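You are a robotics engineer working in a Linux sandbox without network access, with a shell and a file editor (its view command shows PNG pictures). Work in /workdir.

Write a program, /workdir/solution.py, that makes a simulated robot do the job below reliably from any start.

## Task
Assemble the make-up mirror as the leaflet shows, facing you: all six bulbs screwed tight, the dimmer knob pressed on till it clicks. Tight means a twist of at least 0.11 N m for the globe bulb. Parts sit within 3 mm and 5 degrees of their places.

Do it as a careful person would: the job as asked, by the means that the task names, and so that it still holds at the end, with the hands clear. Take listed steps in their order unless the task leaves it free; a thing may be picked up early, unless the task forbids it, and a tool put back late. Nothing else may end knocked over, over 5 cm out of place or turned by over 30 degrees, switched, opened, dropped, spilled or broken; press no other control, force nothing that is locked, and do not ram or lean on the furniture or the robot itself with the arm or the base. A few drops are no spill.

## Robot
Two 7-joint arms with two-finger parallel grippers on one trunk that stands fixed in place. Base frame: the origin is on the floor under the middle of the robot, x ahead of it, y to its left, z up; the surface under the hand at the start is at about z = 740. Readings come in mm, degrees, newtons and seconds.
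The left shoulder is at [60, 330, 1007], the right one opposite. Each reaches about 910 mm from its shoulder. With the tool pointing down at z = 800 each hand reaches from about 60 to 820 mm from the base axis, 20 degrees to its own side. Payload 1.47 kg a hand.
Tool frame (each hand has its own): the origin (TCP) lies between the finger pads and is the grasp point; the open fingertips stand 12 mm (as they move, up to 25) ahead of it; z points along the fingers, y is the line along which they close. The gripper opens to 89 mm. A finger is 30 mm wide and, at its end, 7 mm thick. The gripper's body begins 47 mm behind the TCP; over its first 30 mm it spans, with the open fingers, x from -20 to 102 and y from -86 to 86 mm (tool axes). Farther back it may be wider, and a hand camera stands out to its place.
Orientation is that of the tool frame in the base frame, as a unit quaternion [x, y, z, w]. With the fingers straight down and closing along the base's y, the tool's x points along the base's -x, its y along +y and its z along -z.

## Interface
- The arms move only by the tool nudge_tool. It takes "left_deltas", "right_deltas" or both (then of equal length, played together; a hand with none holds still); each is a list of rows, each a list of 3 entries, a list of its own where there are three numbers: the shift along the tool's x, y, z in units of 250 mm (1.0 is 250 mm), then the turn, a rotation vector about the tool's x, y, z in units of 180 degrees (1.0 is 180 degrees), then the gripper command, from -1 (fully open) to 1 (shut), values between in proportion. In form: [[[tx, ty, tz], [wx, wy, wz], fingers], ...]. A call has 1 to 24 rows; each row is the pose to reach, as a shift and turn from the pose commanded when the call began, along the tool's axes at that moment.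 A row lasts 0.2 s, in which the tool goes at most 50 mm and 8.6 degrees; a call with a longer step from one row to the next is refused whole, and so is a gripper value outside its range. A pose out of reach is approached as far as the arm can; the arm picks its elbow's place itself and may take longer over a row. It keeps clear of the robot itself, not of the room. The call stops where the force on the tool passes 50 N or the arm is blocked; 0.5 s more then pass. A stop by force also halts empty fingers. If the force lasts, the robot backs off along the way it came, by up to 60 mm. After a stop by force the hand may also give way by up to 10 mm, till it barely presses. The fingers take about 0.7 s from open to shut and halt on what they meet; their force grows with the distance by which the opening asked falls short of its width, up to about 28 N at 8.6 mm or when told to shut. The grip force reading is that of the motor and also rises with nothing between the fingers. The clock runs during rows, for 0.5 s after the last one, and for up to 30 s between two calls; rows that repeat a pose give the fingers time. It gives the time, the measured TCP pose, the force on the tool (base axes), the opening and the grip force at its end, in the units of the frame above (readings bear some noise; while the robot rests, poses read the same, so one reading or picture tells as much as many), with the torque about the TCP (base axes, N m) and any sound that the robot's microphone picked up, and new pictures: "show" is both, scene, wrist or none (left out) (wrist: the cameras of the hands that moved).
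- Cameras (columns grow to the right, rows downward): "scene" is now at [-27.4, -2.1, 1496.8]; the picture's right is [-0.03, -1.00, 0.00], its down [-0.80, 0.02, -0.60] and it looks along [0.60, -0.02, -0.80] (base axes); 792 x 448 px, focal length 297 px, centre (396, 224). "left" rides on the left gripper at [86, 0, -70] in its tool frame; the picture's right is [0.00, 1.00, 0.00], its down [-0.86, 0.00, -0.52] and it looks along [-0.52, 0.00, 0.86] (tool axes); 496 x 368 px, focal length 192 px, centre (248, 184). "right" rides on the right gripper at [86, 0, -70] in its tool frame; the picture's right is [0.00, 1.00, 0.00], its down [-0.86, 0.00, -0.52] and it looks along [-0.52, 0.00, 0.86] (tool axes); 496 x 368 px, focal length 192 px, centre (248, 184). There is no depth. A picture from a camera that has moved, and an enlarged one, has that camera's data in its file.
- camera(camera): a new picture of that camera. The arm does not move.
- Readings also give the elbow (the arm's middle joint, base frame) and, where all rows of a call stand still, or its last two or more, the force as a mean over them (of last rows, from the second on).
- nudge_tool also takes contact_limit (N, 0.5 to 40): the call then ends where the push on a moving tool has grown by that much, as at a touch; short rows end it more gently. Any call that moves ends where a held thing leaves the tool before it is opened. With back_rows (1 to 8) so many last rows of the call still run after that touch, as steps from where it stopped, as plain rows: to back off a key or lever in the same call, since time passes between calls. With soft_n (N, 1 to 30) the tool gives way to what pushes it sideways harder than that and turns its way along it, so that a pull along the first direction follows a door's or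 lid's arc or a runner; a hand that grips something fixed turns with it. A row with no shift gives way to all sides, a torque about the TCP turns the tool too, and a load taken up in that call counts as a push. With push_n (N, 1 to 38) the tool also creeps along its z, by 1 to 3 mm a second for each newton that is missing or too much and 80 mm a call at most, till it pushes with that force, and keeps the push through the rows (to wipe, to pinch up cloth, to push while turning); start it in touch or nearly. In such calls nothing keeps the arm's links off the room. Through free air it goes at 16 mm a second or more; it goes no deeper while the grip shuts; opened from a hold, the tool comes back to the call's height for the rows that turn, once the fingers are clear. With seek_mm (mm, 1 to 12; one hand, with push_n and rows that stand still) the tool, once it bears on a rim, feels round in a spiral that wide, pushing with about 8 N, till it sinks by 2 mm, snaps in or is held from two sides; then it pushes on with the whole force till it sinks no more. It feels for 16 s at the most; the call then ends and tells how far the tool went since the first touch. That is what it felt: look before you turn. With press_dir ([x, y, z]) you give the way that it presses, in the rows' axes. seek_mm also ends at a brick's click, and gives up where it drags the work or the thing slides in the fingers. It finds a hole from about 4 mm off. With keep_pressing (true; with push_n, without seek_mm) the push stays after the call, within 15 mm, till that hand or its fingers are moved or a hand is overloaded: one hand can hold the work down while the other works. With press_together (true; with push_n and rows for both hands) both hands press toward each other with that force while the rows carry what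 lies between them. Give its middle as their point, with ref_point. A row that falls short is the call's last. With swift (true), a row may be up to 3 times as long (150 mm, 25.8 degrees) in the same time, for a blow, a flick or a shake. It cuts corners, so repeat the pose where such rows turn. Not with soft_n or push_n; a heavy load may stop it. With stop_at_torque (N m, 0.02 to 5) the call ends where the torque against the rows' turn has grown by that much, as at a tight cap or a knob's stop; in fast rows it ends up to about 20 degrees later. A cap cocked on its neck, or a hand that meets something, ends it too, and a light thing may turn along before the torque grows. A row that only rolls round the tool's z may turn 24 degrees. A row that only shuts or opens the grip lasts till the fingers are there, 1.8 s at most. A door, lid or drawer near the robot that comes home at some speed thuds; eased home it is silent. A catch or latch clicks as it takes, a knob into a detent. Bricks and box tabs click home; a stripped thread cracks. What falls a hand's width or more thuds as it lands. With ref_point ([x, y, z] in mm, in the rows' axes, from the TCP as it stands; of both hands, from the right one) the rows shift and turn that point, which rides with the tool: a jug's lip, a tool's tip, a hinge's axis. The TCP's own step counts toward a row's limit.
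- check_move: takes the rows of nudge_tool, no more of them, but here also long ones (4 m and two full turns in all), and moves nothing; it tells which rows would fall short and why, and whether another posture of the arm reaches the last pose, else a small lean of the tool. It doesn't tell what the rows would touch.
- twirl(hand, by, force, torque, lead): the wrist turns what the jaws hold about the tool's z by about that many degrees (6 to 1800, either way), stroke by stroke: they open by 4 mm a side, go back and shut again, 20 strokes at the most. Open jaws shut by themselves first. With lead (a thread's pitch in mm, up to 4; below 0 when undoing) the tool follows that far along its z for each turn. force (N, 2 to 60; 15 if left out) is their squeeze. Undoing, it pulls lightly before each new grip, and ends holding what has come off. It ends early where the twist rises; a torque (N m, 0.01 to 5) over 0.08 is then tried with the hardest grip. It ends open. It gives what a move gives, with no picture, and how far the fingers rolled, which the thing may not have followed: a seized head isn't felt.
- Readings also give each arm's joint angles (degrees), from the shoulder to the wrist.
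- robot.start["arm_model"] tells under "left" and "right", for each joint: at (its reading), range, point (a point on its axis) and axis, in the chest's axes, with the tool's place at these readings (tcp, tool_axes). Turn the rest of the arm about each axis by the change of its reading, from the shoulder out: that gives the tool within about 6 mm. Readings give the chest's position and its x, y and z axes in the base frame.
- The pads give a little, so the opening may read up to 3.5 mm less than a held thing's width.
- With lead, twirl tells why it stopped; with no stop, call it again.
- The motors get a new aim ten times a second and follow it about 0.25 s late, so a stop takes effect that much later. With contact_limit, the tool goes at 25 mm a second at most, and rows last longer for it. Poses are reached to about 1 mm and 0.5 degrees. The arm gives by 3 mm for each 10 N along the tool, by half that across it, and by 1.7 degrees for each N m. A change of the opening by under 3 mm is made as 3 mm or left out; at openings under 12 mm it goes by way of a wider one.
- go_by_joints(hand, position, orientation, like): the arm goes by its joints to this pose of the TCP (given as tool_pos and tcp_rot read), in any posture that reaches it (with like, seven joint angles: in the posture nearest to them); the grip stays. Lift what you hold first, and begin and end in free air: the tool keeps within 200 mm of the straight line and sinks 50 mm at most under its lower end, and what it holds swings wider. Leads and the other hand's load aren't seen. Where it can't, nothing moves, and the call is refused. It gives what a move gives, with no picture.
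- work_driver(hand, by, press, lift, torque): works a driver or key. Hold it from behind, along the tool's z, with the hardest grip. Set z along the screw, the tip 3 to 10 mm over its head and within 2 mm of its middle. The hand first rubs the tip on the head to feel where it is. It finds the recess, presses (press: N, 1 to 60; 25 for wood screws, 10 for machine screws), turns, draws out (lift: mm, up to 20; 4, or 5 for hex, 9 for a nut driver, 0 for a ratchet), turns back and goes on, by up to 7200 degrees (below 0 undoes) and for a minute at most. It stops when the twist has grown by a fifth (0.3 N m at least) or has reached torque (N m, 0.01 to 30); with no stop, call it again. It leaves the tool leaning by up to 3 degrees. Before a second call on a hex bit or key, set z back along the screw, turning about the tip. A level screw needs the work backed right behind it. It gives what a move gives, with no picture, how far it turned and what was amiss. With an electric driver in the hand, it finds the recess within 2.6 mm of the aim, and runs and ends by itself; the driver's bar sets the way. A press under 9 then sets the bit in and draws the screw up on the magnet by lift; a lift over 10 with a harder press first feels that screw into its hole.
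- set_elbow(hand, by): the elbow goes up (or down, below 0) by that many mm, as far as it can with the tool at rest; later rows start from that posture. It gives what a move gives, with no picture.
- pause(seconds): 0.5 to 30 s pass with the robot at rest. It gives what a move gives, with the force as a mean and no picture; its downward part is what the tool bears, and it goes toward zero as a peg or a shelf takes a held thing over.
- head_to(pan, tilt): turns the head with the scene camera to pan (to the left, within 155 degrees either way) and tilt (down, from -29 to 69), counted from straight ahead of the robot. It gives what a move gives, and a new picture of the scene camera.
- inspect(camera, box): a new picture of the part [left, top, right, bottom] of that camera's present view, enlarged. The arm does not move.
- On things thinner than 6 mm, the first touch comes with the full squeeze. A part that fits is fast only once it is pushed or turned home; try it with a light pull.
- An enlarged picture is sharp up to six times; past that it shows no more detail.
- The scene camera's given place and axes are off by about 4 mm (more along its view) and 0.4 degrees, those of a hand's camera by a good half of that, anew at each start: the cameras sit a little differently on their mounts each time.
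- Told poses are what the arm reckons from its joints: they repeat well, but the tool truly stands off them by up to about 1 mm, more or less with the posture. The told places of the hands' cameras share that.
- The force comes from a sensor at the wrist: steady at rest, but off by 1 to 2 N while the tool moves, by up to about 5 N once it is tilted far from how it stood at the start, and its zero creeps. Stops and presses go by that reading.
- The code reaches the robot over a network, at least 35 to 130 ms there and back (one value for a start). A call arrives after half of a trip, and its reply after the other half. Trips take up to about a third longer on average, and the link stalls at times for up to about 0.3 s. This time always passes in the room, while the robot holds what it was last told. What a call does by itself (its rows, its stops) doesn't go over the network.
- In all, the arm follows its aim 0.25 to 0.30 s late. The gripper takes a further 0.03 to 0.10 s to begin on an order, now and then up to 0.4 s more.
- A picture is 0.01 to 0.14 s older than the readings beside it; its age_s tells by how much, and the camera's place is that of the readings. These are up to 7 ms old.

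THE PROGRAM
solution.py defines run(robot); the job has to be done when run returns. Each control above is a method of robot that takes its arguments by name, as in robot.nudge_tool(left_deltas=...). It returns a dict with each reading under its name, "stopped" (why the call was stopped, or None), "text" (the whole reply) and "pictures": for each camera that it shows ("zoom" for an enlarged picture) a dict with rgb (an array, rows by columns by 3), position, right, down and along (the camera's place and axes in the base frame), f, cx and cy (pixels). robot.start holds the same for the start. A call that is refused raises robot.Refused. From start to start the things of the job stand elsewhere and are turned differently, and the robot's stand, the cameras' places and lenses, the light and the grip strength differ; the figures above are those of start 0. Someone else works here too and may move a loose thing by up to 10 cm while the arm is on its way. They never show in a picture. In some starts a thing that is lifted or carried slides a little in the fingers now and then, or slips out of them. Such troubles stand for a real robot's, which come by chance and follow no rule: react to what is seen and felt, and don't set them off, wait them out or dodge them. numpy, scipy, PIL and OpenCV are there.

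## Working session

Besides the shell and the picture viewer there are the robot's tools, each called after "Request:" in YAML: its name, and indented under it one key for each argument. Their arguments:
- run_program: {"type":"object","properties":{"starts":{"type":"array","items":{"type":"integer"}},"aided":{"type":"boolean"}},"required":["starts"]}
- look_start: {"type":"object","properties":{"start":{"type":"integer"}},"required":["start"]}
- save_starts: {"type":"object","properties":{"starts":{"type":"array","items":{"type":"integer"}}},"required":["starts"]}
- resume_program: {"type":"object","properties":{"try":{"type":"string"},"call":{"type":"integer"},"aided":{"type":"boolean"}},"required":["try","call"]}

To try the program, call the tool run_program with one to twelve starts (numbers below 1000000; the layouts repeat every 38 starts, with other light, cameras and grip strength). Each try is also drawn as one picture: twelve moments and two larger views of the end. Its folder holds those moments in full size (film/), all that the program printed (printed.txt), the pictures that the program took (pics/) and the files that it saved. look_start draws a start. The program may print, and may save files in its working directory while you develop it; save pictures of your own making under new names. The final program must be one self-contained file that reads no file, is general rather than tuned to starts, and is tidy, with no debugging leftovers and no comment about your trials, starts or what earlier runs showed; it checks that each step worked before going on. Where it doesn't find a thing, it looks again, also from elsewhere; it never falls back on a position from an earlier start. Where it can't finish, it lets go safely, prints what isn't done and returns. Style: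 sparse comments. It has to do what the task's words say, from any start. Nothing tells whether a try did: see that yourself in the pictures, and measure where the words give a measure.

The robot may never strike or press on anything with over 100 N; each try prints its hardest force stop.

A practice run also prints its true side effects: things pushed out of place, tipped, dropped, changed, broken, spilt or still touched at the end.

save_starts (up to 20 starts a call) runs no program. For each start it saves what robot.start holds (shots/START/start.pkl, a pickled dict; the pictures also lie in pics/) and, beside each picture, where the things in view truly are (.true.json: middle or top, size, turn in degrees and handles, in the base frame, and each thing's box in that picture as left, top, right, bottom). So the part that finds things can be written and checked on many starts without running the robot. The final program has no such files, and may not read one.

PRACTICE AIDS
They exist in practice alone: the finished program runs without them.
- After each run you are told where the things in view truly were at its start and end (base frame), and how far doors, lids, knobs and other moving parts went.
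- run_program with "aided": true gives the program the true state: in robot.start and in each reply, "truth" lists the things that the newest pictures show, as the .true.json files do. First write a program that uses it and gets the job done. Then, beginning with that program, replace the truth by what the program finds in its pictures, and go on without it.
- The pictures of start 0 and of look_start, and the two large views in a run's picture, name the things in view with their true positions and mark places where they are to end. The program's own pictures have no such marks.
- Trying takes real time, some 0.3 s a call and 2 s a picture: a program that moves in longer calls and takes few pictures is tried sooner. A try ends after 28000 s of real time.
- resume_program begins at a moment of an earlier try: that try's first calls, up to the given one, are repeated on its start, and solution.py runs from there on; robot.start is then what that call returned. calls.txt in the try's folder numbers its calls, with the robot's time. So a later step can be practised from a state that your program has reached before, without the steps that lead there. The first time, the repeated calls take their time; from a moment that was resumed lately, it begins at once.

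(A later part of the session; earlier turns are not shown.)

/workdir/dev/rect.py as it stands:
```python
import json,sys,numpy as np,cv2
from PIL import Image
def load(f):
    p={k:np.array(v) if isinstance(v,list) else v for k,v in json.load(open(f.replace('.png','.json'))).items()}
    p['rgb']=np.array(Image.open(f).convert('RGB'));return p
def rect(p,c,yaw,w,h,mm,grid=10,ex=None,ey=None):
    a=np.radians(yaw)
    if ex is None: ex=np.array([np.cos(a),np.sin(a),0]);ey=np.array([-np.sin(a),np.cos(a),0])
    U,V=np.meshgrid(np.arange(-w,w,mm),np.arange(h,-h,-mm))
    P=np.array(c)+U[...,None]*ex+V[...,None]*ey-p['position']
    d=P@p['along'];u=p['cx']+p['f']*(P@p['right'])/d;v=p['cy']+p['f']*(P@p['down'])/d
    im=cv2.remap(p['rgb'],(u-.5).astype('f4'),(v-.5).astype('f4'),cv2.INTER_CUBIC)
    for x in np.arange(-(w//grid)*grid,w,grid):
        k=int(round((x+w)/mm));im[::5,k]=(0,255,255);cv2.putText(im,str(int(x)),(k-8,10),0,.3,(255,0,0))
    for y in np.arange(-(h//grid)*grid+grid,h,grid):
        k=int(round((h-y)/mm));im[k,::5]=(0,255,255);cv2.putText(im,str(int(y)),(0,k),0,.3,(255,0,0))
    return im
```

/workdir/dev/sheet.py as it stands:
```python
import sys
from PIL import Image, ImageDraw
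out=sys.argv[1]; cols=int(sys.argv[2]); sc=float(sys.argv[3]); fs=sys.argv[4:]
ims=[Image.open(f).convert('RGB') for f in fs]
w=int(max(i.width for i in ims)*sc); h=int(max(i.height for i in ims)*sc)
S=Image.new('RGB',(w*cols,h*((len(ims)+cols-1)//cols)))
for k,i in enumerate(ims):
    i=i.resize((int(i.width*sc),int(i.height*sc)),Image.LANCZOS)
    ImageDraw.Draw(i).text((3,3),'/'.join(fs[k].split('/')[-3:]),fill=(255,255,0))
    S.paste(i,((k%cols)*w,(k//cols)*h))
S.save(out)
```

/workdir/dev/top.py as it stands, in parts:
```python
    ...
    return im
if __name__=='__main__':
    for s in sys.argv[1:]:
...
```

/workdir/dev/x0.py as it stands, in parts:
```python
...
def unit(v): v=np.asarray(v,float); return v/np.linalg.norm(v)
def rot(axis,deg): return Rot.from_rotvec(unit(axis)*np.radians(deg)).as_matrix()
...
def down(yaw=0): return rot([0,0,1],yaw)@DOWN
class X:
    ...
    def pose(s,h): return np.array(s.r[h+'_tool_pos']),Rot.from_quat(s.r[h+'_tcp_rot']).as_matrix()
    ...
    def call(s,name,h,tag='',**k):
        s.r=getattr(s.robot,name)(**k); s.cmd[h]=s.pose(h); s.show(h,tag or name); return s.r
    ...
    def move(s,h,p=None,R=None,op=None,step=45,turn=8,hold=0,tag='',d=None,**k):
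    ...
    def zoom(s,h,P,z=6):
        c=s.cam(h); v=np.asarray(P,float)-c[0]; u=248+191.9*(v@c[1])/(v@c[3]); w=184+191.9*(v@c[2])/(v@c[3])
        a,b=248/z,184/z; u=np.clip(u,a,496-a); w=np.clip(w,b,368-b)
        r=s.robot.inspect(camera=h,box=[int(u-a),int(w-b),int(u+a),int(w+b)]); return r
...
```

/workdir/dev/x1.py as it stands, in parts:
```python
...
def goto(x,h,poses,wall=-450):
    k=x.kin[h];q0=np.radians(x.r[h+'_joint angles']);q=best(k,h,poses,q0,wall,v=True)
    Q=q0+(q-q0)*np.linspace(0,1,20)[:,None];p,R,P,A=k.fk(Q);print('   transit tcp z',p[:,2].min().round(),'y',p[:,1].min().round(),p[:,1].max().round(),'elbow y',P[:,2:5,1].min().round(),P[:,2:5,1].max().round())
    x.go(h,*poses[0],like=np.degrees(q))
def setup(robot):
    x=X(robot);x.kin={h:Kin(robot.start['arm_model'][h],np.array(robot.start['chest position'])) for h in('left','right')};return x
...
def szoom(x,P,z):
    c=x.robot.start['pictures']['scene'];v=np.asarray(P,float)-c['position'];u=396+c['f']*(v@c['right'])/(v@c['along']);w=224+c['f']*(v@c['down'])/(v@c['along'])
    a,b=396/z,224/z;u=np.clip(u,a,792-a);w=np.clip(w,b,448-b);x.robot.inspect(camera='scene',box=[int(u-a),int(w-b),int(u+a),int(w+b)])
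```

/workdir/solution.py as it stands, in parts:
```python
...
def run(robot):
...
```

```bash
cd /workdir; d=$(ls -d runs/* | tail -1); grep -v '^c=\|transit' $d/printed.txt | cut -c1-330  | head -30; ls $d/pics/*.png | xargs -n1 basename | tr '\n' ' '
```

```text
go_by_joints t=3.4 left p=[419.9, 379.7, 1000.4] F=[0.1, 0.2, 0.0] T=[-0.03, 0.02, 0.0] op=88.8 gf=0.1 q=[124.9, 29.5, -140.2, 132.2, 19.2, 72.2, -55.3] el=[25.1, 221.0, 1281.8] 
go_by_joints t=5.4 right p=[623.7, 16.6, 922.0] F=[-0.1, -0.3, 0.1] T=[0.04, -0.03, 0.01] op=88.8 gf=0.0 q=[29.8, 42.2, 2.9, 63.8, -1.9, 74.2, -147.4] el=[263.1, -210.0, 1189.1] 
go_by_joints t=11.9 right p=[663.6, -31.5, 922.5] F=[0.2, 0.1, 0.0] T=[-0.02, 0.03, 0.0] op=88.8 gf=0.0 q=[33.2, 46.3, -12.8, 57.6, 9.6, 77.0, 122.0] el=[273.2, -205.0, 1171.9] 
go_by_joints t=17.0 right p=[648.5, 57.2, 922.3] F=[0.1, -0.1, 0.1] T=[0.01, 0.01, 0.0] op=88.8 gf=0.0 q=[31.7, 65.0, 8.0, 23.8, -7.3, 91.3, -85.1] el=[301.0, -173.0, 1084.0] 
go_by_joints t=20.7 right p=[453.2, 35.3, 988.0] F=[0.1, -0.1, -0.1] T=[0.0, 0.02, 0.0] op=88.8 gf=0.1 q=[116.3, 14.4, -74.7, 111.7, 4.6, 53.3, 40.9] el=[67.1, -230.0, 1286.9] 
go_by_joints t=23.5 right p=[437.9, 18.2, 987.9] F=[0.0, 0.1, 0.2] T=[-0.02, 0.0, -0.01] op=88.8 gf=0.2 q=[81.0, 18.4, -38.7, 94.0, -1.4, 79.6, 123.4] el=[113.2, -205.2, 1271.9] 
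go_by_joints t=27.6 right p=[437.9, 53.9, 988.3] F=[-0.2, -0.1, 0.0] T=[0.02, -0.02, 0.01] op=88.8 gf=0.1 q=[-31.4, 16.4, 79.5, 112.7, -10.0, 51.9, -28.9] el=[164.9, -334.0, 1285.0] 
go_by_joints t=29.8 right p=[581.5, -215.0, 860.5] F=[0.0, 0.0, 0.0] T=[0.0, -0.01, 0.0] op=88.8 gf=0.1 q=[-13.8, 21.6, 28.7, 110.3, -12.9, 51.5, 21.5] el=[211.7, -342.0, 1263.1] 
go_by_joints t=31.9 right p=[402.6, -377.3, 859.3] F=[0.0, -0.4, -0.1] T=[0.05, 0.0, 0.01] op=88.8 gf=0.1 q=[1.0, -14.2, -9.1, 151.1, -3.0, 42.9, -5.8] el=[37.8, -339.1, 1304.2] 
go_by_joints t=34.9 right p=[565.2, -231.9, 861.2] F=[0.1, 0.1, -0.1] T=[-0.01, 0.01, 0.0] op=88.8 gf=0.1 q=[52.9, 21.9, -45.3, 114.6, 19.8, 51.6, 87.1] el=[176.0, -238.0, 1264.9] 
go_by_joints t=36.9 right p=[385.9, -393.9, 858.7] F=[0.0, 0.1, 0.1] T=[-0.01, 0.0, 0.01] op=88.8 gf=0.0 q=[13.4, -18.6, -25.2, 153.7, -11.1, 43.6, 87.4] el=[18.3, -363.1, 1300.0] 
Traceback (most recent call last):
  File "solution.py", line 128, in run
    goto(x,'right',[(c+[0,0,860],R),(c+[0,0,790],R)]);x.move('right',op=60,hold=3)
    ~~~~^^^^^^^^^^^^^^^^^^^^^^^^^^^^^^^^^^^^^^^^^^^^^
  File "solution.py", line 102, in goto
    k=x.kin[h];q0=np.radians(x.r[h+'_joint angles']);q=best(k,h,poses,q0,wall,v=True)
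                                                       ~~~~^^^^^^^^^^^^^^^^^^^^^^^^^^
  File "solution.py", line 100, in best
    return Q[o[0],0]
             ~^^^
IndexError: index 0 is out of bounds for axis 0 with size 0
000_left.png 000_right.png 000_scene.png 004_zoom.png 007_zoom.png 010_zoom.png 012_zoom.png 015_zoom.png 017_zoom.png 020_zoom.png 022_zoom.png 025_zoom.png 027_zoom.png 
```

```bash
cd /workdir; P=runs/006_start0/pics; python3 dev/sheet.py v/a.png 4 .8 $P/0{04,07,10,12,15,17,20,22,25,27}_zoom.png
```

```text
(no output)
```

View /workdir/v/a.png

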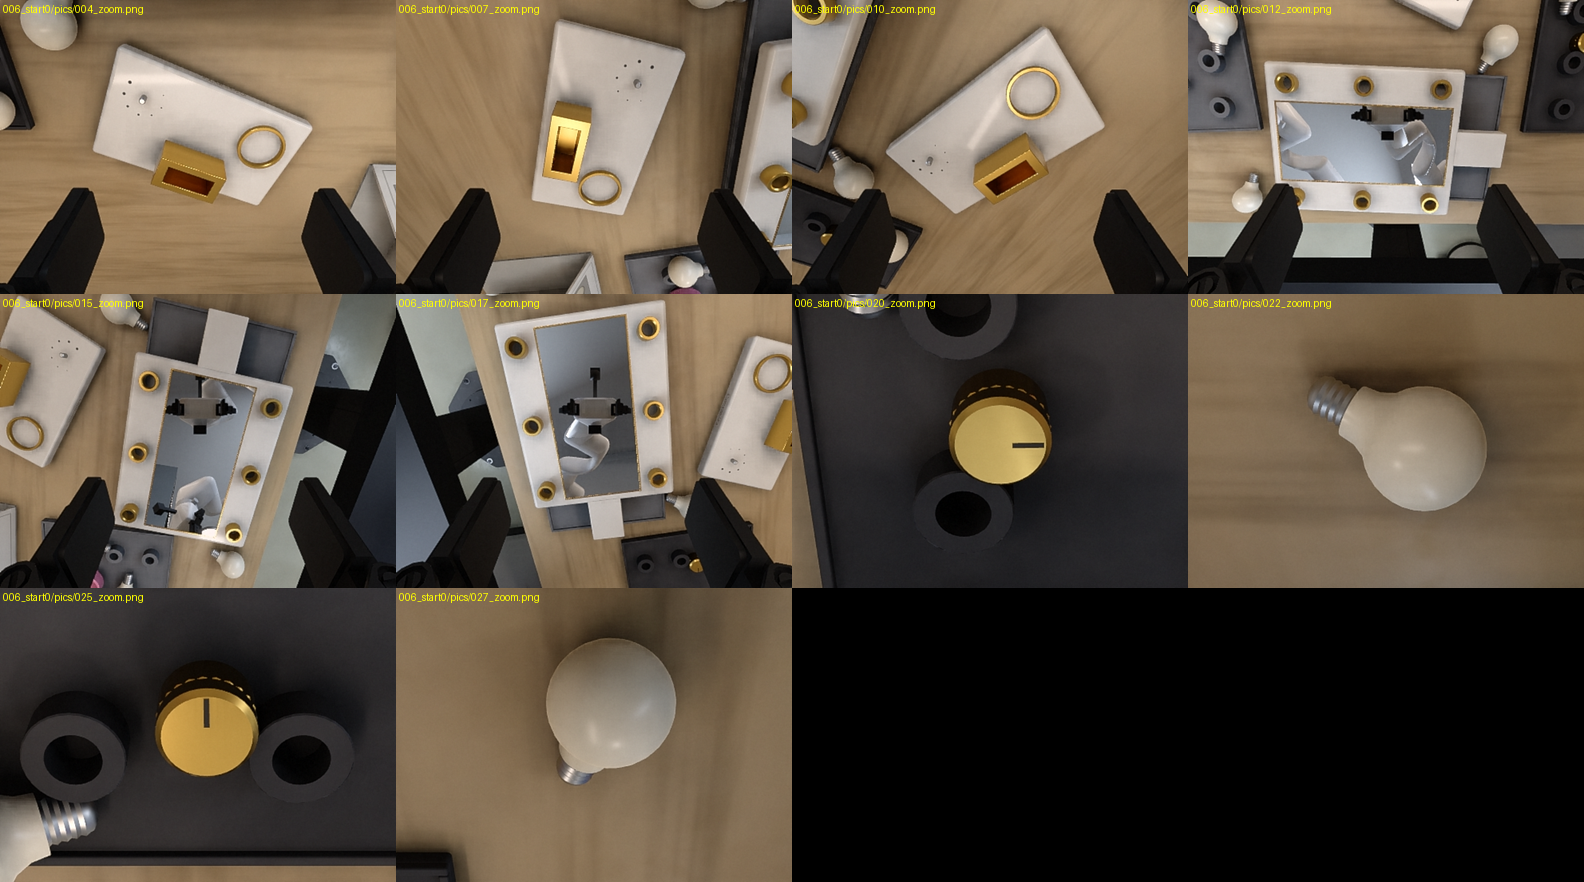

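```bash
cd /workdir; cat > dev/geo.py <<'E'
import sys;sys.path.insert(0,'dev')
from rect import *
from x0 import *
from scipy.optimize import least_squares
def proj(p,P):
    v=P-p['position'];d=v@p['along'];return np.c_[p['cx']+p['f']*(v@p['right'])/d,p['cy']+p['f']*(v@p['down'])/d]
def circ(c,r,n=24,a0=0,a1=360):
    a=np.radians(np.linspace(a0,a1,n,endpoint=False));return np.c_[c[0]+r*np.cos(a),c[1]+r*np.sin(a),np.full(n,c[2])],np.c_[-np.sin(a),np.cos(a),0*a]
def seg(a,b,n=8,m=.1):
    a=np.array(a,float);b=np.array(b,float);t=np.linspace(m,1-m,n)[:,None];return a+(b-a)*t,np.tile(unit(b-a),(n,1))
def box(cx,cy,hx,hy,z,n=8,m=.1):
    C=[(cx-hx,cy-hy,z),(cx+hx,cy-hy,z),(cx+hx,cy+hy,z),(cx-hx,cy+hy,z)];return [seg(C[i],C[(i+1)%4],n,m) for i in range(4)]
def cat(L): return np.vstack([l[0] for l in L]),np.vstack([l[1] for l in L])
def shift(p,d):
    q=dict(p);B=np.column_stack([p['right'],p['down'],p['along']]);q['position']=p['position']+B@d[:3];B=B@Rot.from_rotvec(np.radians(d[3:6])).as_matrix();q['right'],q['down'],q['along']=B.T;return q
def edges(p,P,T,r):
    u=proj(p,P);t=proj(p,P+T*.1)-u;t/=np.linalg.norm(t,axis=1,keepdims=True);n=np.c_[t[:,1],-t[:,0]]
    s=np.arange(-r-1,r+1.01,.25);G=u[:,None,None]+n[:,None,None]*s[None,:,None,None]+t[:,None,None]*np.array([-1,0,1])[None,None,:,None]-.5
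    if 'L' not in p:p['L']=cv2.GaussianBlur(p['rgb'].astype('f4'),(0,0),.6)
    V=cv2.remap(p['L'],G[...,0].reshape(len(u),-1).astype('f4'),G[...,1].reshape(len(u),-1).astype('f4'),cv2.INTER_CUBIC,borderMode=cv2.BORDER_REPLICATE).reshape(len(u),len(s),3,3).mean(2)
    g=np.linalg.norm(V[:,8:]-V[:,:-8],axis=2) if 0 else np.linalg.norm(V[:,4:]-V[:,:-4],axis=2);ss=s[2:-2]
    k=(g*np.exp(-.5*(ss/r)**2)).argmax(1);ok=(g[np.arange(len(k)),k]>6)&(k>0)&(k<len(ss)-1)
    return u+n*ss[k][:,None],n,ok
def fit(pics,model,x,fixed=(),rs=(6,4,3,2,2),cam=np.zeros(6),freecam=True):
    names=[k for k in x if k not in fixed];v=np.r_[[x[k] for k in names],cam]
    def un(v): return {**x,**dict(zip(names,v))}
    for r in rs:
        obs=[]
        for p in pics:
            q=shift(p,v[-6:]);obs.append(edges(q,*model(un(v),q),r));p['L']=q['L']
        def res(w):
            o=[]
            for p,(e,n,ok) in zip(pics,obs):
                q=shift(p,w[-6:]);o.append((((proj(q,model(un(w),q)[0])-e)*n).sum(1))*ok)
            return np.concatenate(o+[(w[-6:]-cam)/np.array([2,2,2,.25,.25,.25])*(.4 if freecam else 100)])
        v=least_squares(res,v,loss='cauchy',f_scale=r/6).x
    print({k:round(float(a),2) for k,a in un(v).items()},v[-6:],'med',np.median(np.abs(res(v))))
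    return un(v),v[-6:]
def draw(pics,model,x,cam,sc=2):
    for i,p in enumerate(pics):
        q=shift(p,cam);im=cv2.resize(p['rgb'],None,fx=sc,fy=sc,interpolation=cv2.INTER_CUBIC)
        for u in proj(q,model(x,q)[0]):cv2.circle(im,tuple(((u*sc-.5)*8).astype(int)),8,(0,255,255),-1,shift=3)
        Image.fromarray(im).save(f'v/{i+1}.png')
def place(L,x):
    P,T=cat(L);R=rot([0,0,1],x['yaw']);return P@R.T+[x['x'],x['y'],740],T@R.T
def frame(x,p):
    L=[]
    for i in(-1,1):
        for j in(-1,0,1):
            L+=[circ([i*x['sx'],x['sy']+j*x['sp'],x['zs']],x['ro'],16),circ([i*x['sx'],x['sy']+j*x['sp'],x['zs']-x['ch']],x['ri'],16)]
    L+=box(0,x['py'],98,x['ph'],x['zp']-2,12)
    L+=box(0,-120,x['tw'],31,x['zt'],8)[:2]+box(0,-120,x['tw'],31,x['zt'],8)[3:]
    return place(L,x)
def foot(x,p):
    L=box(0,x['by'],x['bx'],x['bh'],x['zb'])+box(0,x['by'],x['sx'],x['sh'],x['zb'])+box(0,0,100,57.5,x['zp']-1.5,12)
    L+=[circ([x['rx'],x['ry'],x['zr']],x['rr'],30),circ([x['rx'],x['ry'],x['zr']],x['ri'],30)]
    for k in range(7):
        a=np.radians(x['a0']-k*x['da']);L.append(circ([x['kx']+x['kr']*np.cos(a),x['ky']+x['kr']*np.sin(a),x['zp']],x['d0']+k*x['d1'],6))
    return place(L,x)
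if __name__=='__main__':
    P='runs/006_start0/pics/'
    pics=[load(P+f'0{k}_zoom.png') for k in('12','15','17')]
    x,cam=fit(pics,frame,dict(x=435,y=36,yaw=-2,sx=74,sy=31,sp=90,zs=66,ro=11.5,ri=7.5,ch=1.5,py=31,ph=120,zp=50,tw=22,zt=49),rs=(6,5,4,3,2,2))
    draw(pics,frame,x,cam,1.5)
E
python3 dev/geo.py;  python3 dev/sheet.py v/a.png 3 .7 v/{1,2,3}.png
```

```text
{'x': 433.83, 'y': 35.84, 'yaw': -2.3, 'sx': 74.1, 'sy': 31.31, 'sp': 90.07, 'zs': 66.88, 'ro': 8.12, 'ri': 8.14, 'ch': -0.06, 'py': 31.26, 'ph': 120.19, 'zp': 51.54, 'tw': 23.04, 'zt': 51.3} [-1.52  4.67  0.4   0.42 -0.03  0.  ] med 0.22119324551366604
```

View /workdir/v/a.png

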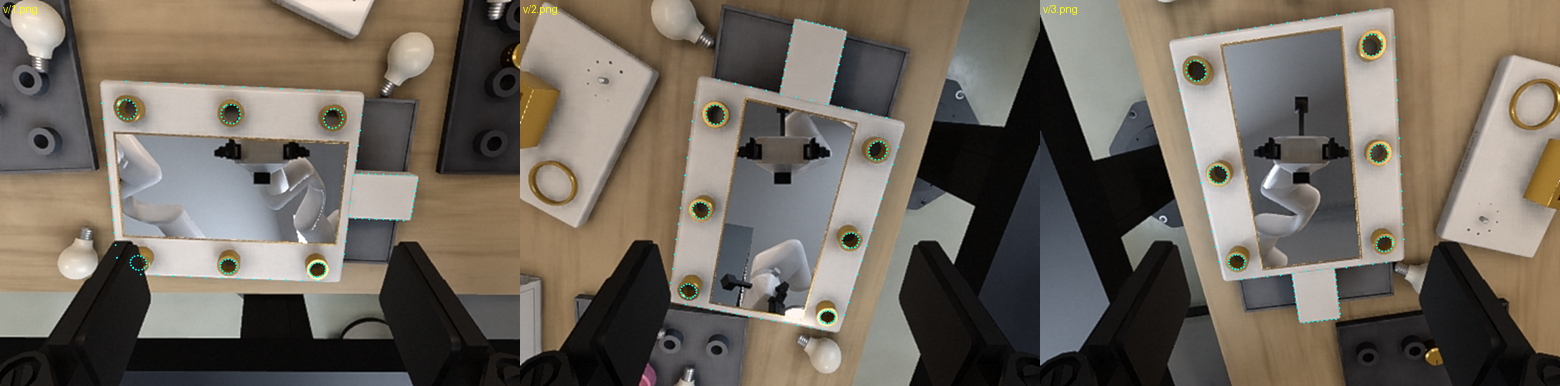

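```bash
cd /workdir; cat > dev/geo2.py <<'E'
from geo import *
P='runs/006_start0/pics/';P4='runs/004_start0/pics/'
cam=np.array([-1.52,4.67,0.4,0.42,-0.03,0])
pics=[load(P+f'0{k}_zoom.png') for k in('04','07','10')]+[load(P4+f'0{k}_zoom.png') for k in('05','09','12')]
x0=dict(x=671.5,y=16,yaw=-113,by=27,bx=33,bh=16.5,zb=54,sx=23.5,sh=9.5,zp=20,rx=-60,ry=-20,zr=25,rr=25,ri=21,kx=66,ky=-24,kr=18.5,a0=210,da=40,d0=.5,d1=.15)
x,c=fit(pics,foot,x0,fixed=('d0','d1','a0','da','kr'),rs=(8,6,4),cam=cam,freecam=False)
x,c=fit(pics,foot,x,rs=(4,3,2,2,2),cam=cam)
draw(pics,foot,x,c,1.5)
E
python3 dev/geo2.py;  python3 dev/sheet.py v/a.png 3 .7 v/{1,2,3,4,5,6}.png
```

```text
{'x': 671.39, 'y': 16.11, 'yaw': -112.91, 'by': 29.42, 'bx': 32.83, 'bh': 16.71, 'zb': 55.12, 'sx': 23.65, 'sh': 9.55, 'zp': 20.75, 'rx': -60.32, 'ry': -20.36, 'zr': 25.67, 'rr': 22.57, 'ri': 22.53, 'kx': 66.04, 'ky': -21.35, 'kr': 18.5, 'a0': 210.0, 'da': 40.0, 'd0': 0.5, 'd1': 0.15} [-1.53  4.67  0.4   0.42 -0.03 -0.  ] med 0.3230434336228485
{'x': 671.38, 'y': 16.0, 'yaw': -112.67, 'by': 29.09, 'bx': 33.02, 'bh': 16.93, 'zb': 53.7, 'sx': 23.77, 'sh': 9.63, 'zp': 19.76, 'rx': -60.39, 'ry': -20.68, 'zr': 24.41, 'rr': 22.49, 'ri': 22.5, 'kx': 66.15, 'ky': -22.02, 'kr': 18.55, 'a0': 210.04, 'da': 40.03, 'd0': 0.5, 'd1': 0.18} [-2.22  2.22  1.46 -0.01  0.13 -0.17] med 0.24081410714085555
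```

View /workdir/v/a.png

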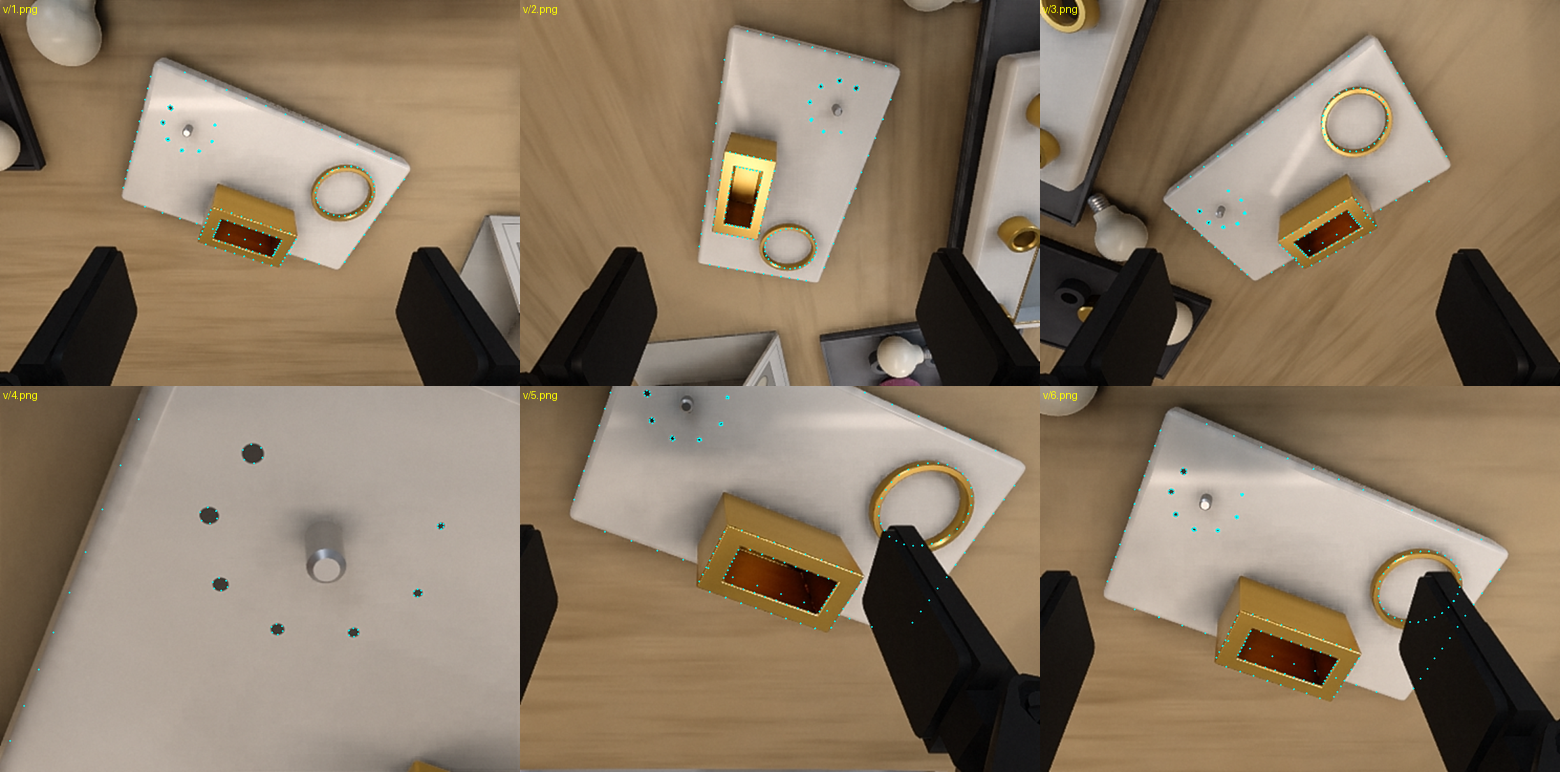

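```bash
cd /workdir
cat > dev/geo3.py <<'E'
from geo import *
P='runs/006_start0/pics/';P4='runs/004_start0/pics/'
cam=np.array([-2.22,2.22,1.46,-0.01,0.13,-0.17])
a=shift(load(P+'025_zoom.png'),cam)
Image.fromarray(rect(a,[565,-215,766],0,50,30,.13,5)).save('v/1.png')
Image.fromarray(rect(a,[565,-215,761],0,50,30,.13,5)).save('v/2.png')
a=shift(load(P+'022_zoom.png'),cam)
y=np.radians(124);t=np.radians(69)
ax=np.array([np.sin(y)*np.sin(t),-np.cos(y)*np.sin(t),np.cos(t)])
print(ax)
ax=np.array([np.cos(y)*-np.sin(t),np.sin(y)*-np.sin(t),np.cos(t)]);print(ax)
c=np.array([386,-377,756.]);ey=unit(np.cross(c-a['position'],ax))
Image.fromarray(rect(a,c,0,50,30,.13,5,ex=ax,ey=ey)).save('v/3.png')
a=load(P4+'037_zoom.png')
Image.fromarray(rect(a,[582,330,774],0,70,42,.18,5)).save('v/4.png')
E
python3 dev/geo3.py;  python3 dev/sheet.py v/a.png 2 1 v/{1,2,3,4}.png
```

```text
[0.77 0.52 0.36]
[ 0.52 -0.77  0.36]
```

View /workdir/v/a.png

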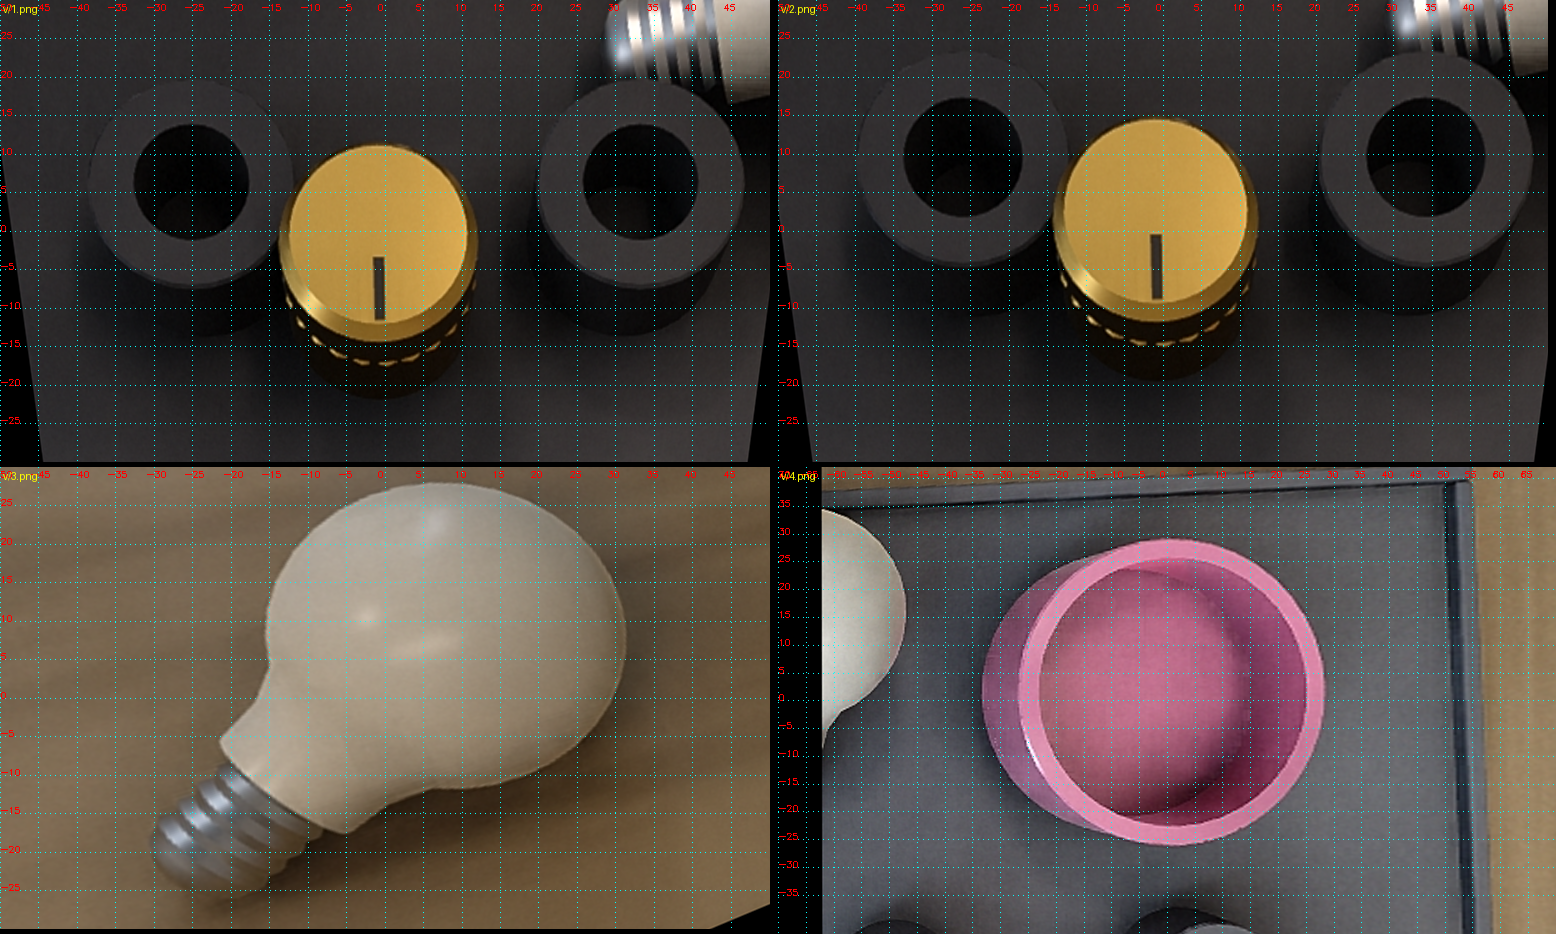

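```bash
cd /workdir
cat >> dev/x1.py <<'E'
def truth(x,name,near=None,cam='scene'):
    T=[t for t in x.robot.camera(camera=cam)['truth'] if name in t['name']]
    if near is not None: T.sort(key=lambda t:np.linalg.norm(np.array(t['centre'])-near))
    t=T[0] if T else None
    print('   TRUTH',name,t and {k:v for k,v in t.items() if k not in('size','name','box')});return t
def thing(robot,name): return [t for t in robot.start['truth'] if name in t['name']][0]
E
cat dev/x0.py dev/x1.py > solution.py; cat >> solution.py <<'E'
def run(robot):
    x=setup(robot);h='right'
    t=thing(robot,'foot');a=t['yaw'];c=np.array(t['centre'])*[1,1,0]+rot([0,0,1],a)@[0,29,0]
    R=down(a-90+180)
    goto(x,h,[(c+[0,0,860],R),(c+[0,0,790],R)]);x.move(h,op=60,hold=3)
    x.move(h,c+[0,0,792],step=20,contact_limit=8);x.call('pause',h,seconds=.5);x.move(h,op=0,hold=5);x.move(h,d=[0,0,15],step=5,hold=3);x.call('pause',h,seconds=.5)
    truth(x,'foot',cam=h)
    x.move(h,d=[0,0,-15],step=5,hold=1);x.move(h,op=70,hold=4);x.move(h,d=[0,0,120])
    t=thing(robot,'mirror frame');a=t['yaw'];F=np.array(t['centre'])*[1,1,0];c=F+rot([0,0,1],a)@[74,31,0]
    R=down(a+90)
    goto(x,h,[(c+[0,0,900],R),(c+[0,0,815],R)]);x.move(h,op=45,hold=3)
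    x.move(h,c+[0,0,835],step=20);x.move(h,c+[0,0,800],step=3,contact_limit=3);x.move(h,d=[0,0,4],hold=2);x.move(h,op=0,hold=5);x.move(h,d=[0,0,15],step=5,hold=3);x.call('pause',h,seconds=.5)
    truth(x,'mirror frame',cam=h)
    x.move(h,d=[0,0,25],step=5,hold=3);x.call('pause',h,seconds=.5)
    truth(x,'mirror frame',cam=h)
    szoom(x,F+[0,0,800],3)
    x.move(h,d=[0,0,-40],step=4,hold=2);x.move(h,op=70,hold=4);x.move(h,d=[0,0,120]);x.move(h,[400,-300,950])
    t=truth(x,'mirror frame',cam=h);a=t['yaw'];F=np.array(t['centre'])*[1,1,0];c=F+rot([0,0,1],a)@[74,121,0]
    h='left';b=np.array([440,175,0.]);R=down(180)
    goto(x,h,[(b+[0,0,880],R),(b+[0,0,790],R),(c+[0,0,850],R)]);x.move(h,op=52,hold=3)
    x.move(h,b+[0,0,794],step=15,hold=1);x.move(h,op=0,hold=5);x.move(h,d=[0,0,80],step=15);x.zoom(h,x.pose(h)[0]-[0,0,15],3);truth(x,'bulb',x.pose(h)[0],h)
    x.move(h,c+[0,0,865]);x.move(h,c+[0,0,825],step=1.5,contact_limit=2);x.call('pause',h,seconds=.5);x.zoom(h,c+[0,0,810],3);truth(x,'bulb',x.pose(h)[0],h)
    for k in range(10):
        x.move(h,R=x.cmd[h][1]@rot([0,0,1],-90) if 0 else None,op=52,hold=2)
        x.move(h,R=x.cmd[h][1]@rot([0,0,1],-120),turn=20);x.move(h,op=0,hold=3)
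        for i in range(3): x.move(h,R=x.cmd[h][1]@rot([0,0,1],40),turn=10,hold=2,stop_at_torque=.15,tag='roll')
        truth(x,'bulb',x.pose(h)[0],h)
        if x.r['stopped']:break
    x.zoom(h,c+[0,0,810],3)
E
```

```text
(no output)
```

Request:
run_program:
  starts: [17]
  aided: true

```text
start 17: the program ran to its end; ended at 176 s after 105 calls; force stops 0; side effects: bm bulb2 is still touched; picture: runs/007_start17/film.png
truly, at the start (base frame, mm): mirror foot middle [572.0, -136.0, 767.0], turned -25.0 degrees; mirror frame middle [335.0, -65.0, 789.0], turned -2.0 degrees; ring dish middle [509.0, 246.0, 761.0], turned 115.0 degrees; dimmer knob middle [434.0, -394.0, 757.0], turned 7.0 degrees; globe bulb middle [434.0, 244.0, 764.0], turned -95.0 degrees; globe bulb middle [440.0, 175.0, 778.0], turned -90.0 degrees; globe bulb middle [624.0, 230.0, 759.0], turned -123.0 degrees; globe bulb middle [380.0, -362.0, 764.0], turned 60.0 degrees; globe bulb middle [406.0, -314.0, 764.0], turned 49.0 degrees; globe bulb middle [543.0, -326.0, 764.0], turned 19.0 degrees; grey bulb board middle [455.0, 205.0, 750.0], turned -90.0 degrees; frame rest middle [335.0, -69.0, 756.0], turned -92.0 degrees; black bulb board middle [453.0, -341.0, 750.0], turned -97.0 degrees; bulb mirror leaflet middle [795.0, 229.0, 873.0], turned -102.0 degrees
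truly, at the end (base frame, mm): mirror foot middle [572.0, -136.0, 767.0], turned -25.0 degrees; mirror frame middle [331.0, -61.0, 789.0], turned -5.0 degrees; ring dish middle [509.0, 246.0, 761.0], turned 115.0 degrees; dimmer knob middle [434.0, -394.0, 757.0], turned 7.0 degrees; globe bulb middle [442.0, 242.0, 764.0], turned -47.0 degrees; globe bulb middle [415.0, 54.0, 824.0], turned -81.0 degrees; globe bulb middle [624.0, 230.0, 759.0], turned -123.0 degrees; globe bulb middle [380.0, -362.0, 764.0], turned 60.0 degrees; globe bulb middle [406.0, -314.0, 764.0], turned 49.0 degrees; globe bulb middle [543.0, -326.0, 764.0], turned 19.0 degrees; frame rest middle [335.0, -69.0, 756.0], turned -92.0 degrees; grey bulb board middle [455.0, 205.0, 750.0], turned -90.0 degrees; black bulb board middle [453.0, -341.0, 750.0], turned -97.0 degrees; pyjama shorts middle [606.0, -566.0, 774.0], its own corners (two of the hem, then the upper outer ends) [[616.0, -521.0, 741.0], [487.0, -530.0, 741.0], [488.0, -634.0, 745.0], [636.0, -660.0, 742.0]], the middle of its top edge [530.0, -587.0, 741.0], 18% lying open; bulb mirror leaflet middle [795.0, 229.0, 873.0], turned -102.0 degrees
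0, 39.8] el=[133.1, 285.9, 1292.0] 
   TRUTH bulb {'centre': [415.0, 53.0, 825.0], 'yaw': 148.0, 'tilt': 0, 'foot_top_z': [794.0, 855.0]}
move t=154.1 left p=[414.7, 53.4, 846.7] F=[-0.3, 0.1, -0.1] T=[-0.02, -0.04, 0.01] op=52.4 gf=0.1 q=[20.8, 6.7, 17.3, 130.8, -2.7, 43.0, 39.8] el=[133.1, 285.9, 1292.0] 
move t=155.9 left p=[414.0, 53.2, 847.3] F=[-0.4, -0.5, -0.2] T=[0.07, -0.04, -0.01] op=52.4 gf=0.1 q=[28.3, 6.2, 9.7, 131.1, -1.4, 42.7, 159.2] el=[129.0, 283.1, 1293.0] 
move t=157.5 left p=[414.0, 53.7, 847.0] F=[-0.3, -0.3, 0.1] T=[0.04, -0.01, -0.01] op=39.3 gf=22.6 q=[28.3, 6.2, 9.7, 131.1, -1.4, 42.7, 159.1] el=[129.0, 283.1, 1293.0] 
roll t=159.6 left p=[414.4, 53.4, 846.7] F=[0.1, -0.1, -0.2] T=[0.0, -0.06, -0.02] op=39.3 gf=22.5 q=[25.9, 6.4, 12.2, 130.9, -1.8, 42.8, 119.2] el=[130.9, 282.9, 1292.1] 
roll t=162.2 left p=[413.7, 53.5, 846.6] F=[-0.3, -0.1, -0.2] T=[0.02, 0.0, -0.01] op=39.3 gf=22.9 q=[23.5, 6.5, 14.6, 131.0, -2.3, 42.9, 79.7] el=[131.0, 284.8, 1292.1] 
roll t=164.2 left p=[413.9, 53.5, 847.2] F=[0.5, 0.7, 0.0] T=[0.05, -0.03, 0.02] op=39.3 gf=22.9 q=[21.1, 6.5, 17.1, 130.9, -3.2, 43.1, 40.5] el=[132.1, 286.1, 1291.8] 
   TRUTH bulb {'centre': [414.0, 54.0, 825.0], 'yaw': 28.0, 'tilt': 0, 'foot_top_z': [794.0, 855.0]}
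move t=166.5 left p=[414.0, 53.0, 846.9] F=[-0.2, 0.0, -0.1] T=[-0.01, -0.02, 0.0] op=51.7 gf=0.1 q=[21.0, 6.5, 17.1, 131.1, -2.6, 42.6, 39.9] el=[132.1, 286.1, 1291.8] 
move t=168.3 left p=[414.2, 53.6, 847.6] F=[0.3, 0.0, -0.4] T=[0.02, 0.04, 0.0] op=51.7 gf=0.1 q=[28.5, 6.1, 9.6, 131.2, -1.7, 42.6, 159.4] el=[129.1, 283.0, 1293.0] 
move t=169.9 left p=[414.1, 53.1, 847.2] F=[-0.3, 0.0, -0.2] T=[-0.01, -0.03, 0.0] op=39.3 gf=22.6 q=[28.5, 6.2, 9.6, 131.1, -1.8, 42.6, 159.4] el=[129.1, 283.0, 1293.0] 
roll t=171.9 left p=[413.7, 53.1, 847.0] F=[0.0, 0.1, -0.1] T=[-0.01, 0.0, -0.01] op=39.3 gf=23.0 q=[26.1, 6.2, 12.0, 131.3, -2.0, 42.4, 119.5] el=[129.8, 283.9, 1293.0] 
roll t=174.6 left p=[414.1, 53.1, 846.8] F=[-0.7, -0.8, -0.3] T=[0.02, -0.01, -0.02] op=39.3 gf=22.9 q=[23.6, 6.4, 14.5, 131.2, -2.1, 42.5, 79.4] el=[130.9, 285.1, 1293.0] 
roll t=176.2 left p=[414.0, 53.4, 847.1] F=[0.1, 1.2, -0.1] T=[-0.05, 0.08, -0.15] op=39.3 gf=23.3 q=[21.9, 6.4, 16.2, 131.2, -2.6, 42.6, 51.0] el=[130.9, 286.1, 1293.0] stopped in row 5 (left hand): the torque grew by the amount asked; the commanded pose is now the measured one
   TRUTH bulb {'centre': [415.0, 54.0, 824.0], 'yaw': -81.0, 'tilt': 0, 'foot_top_z': [793.0, 854.0]}
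```

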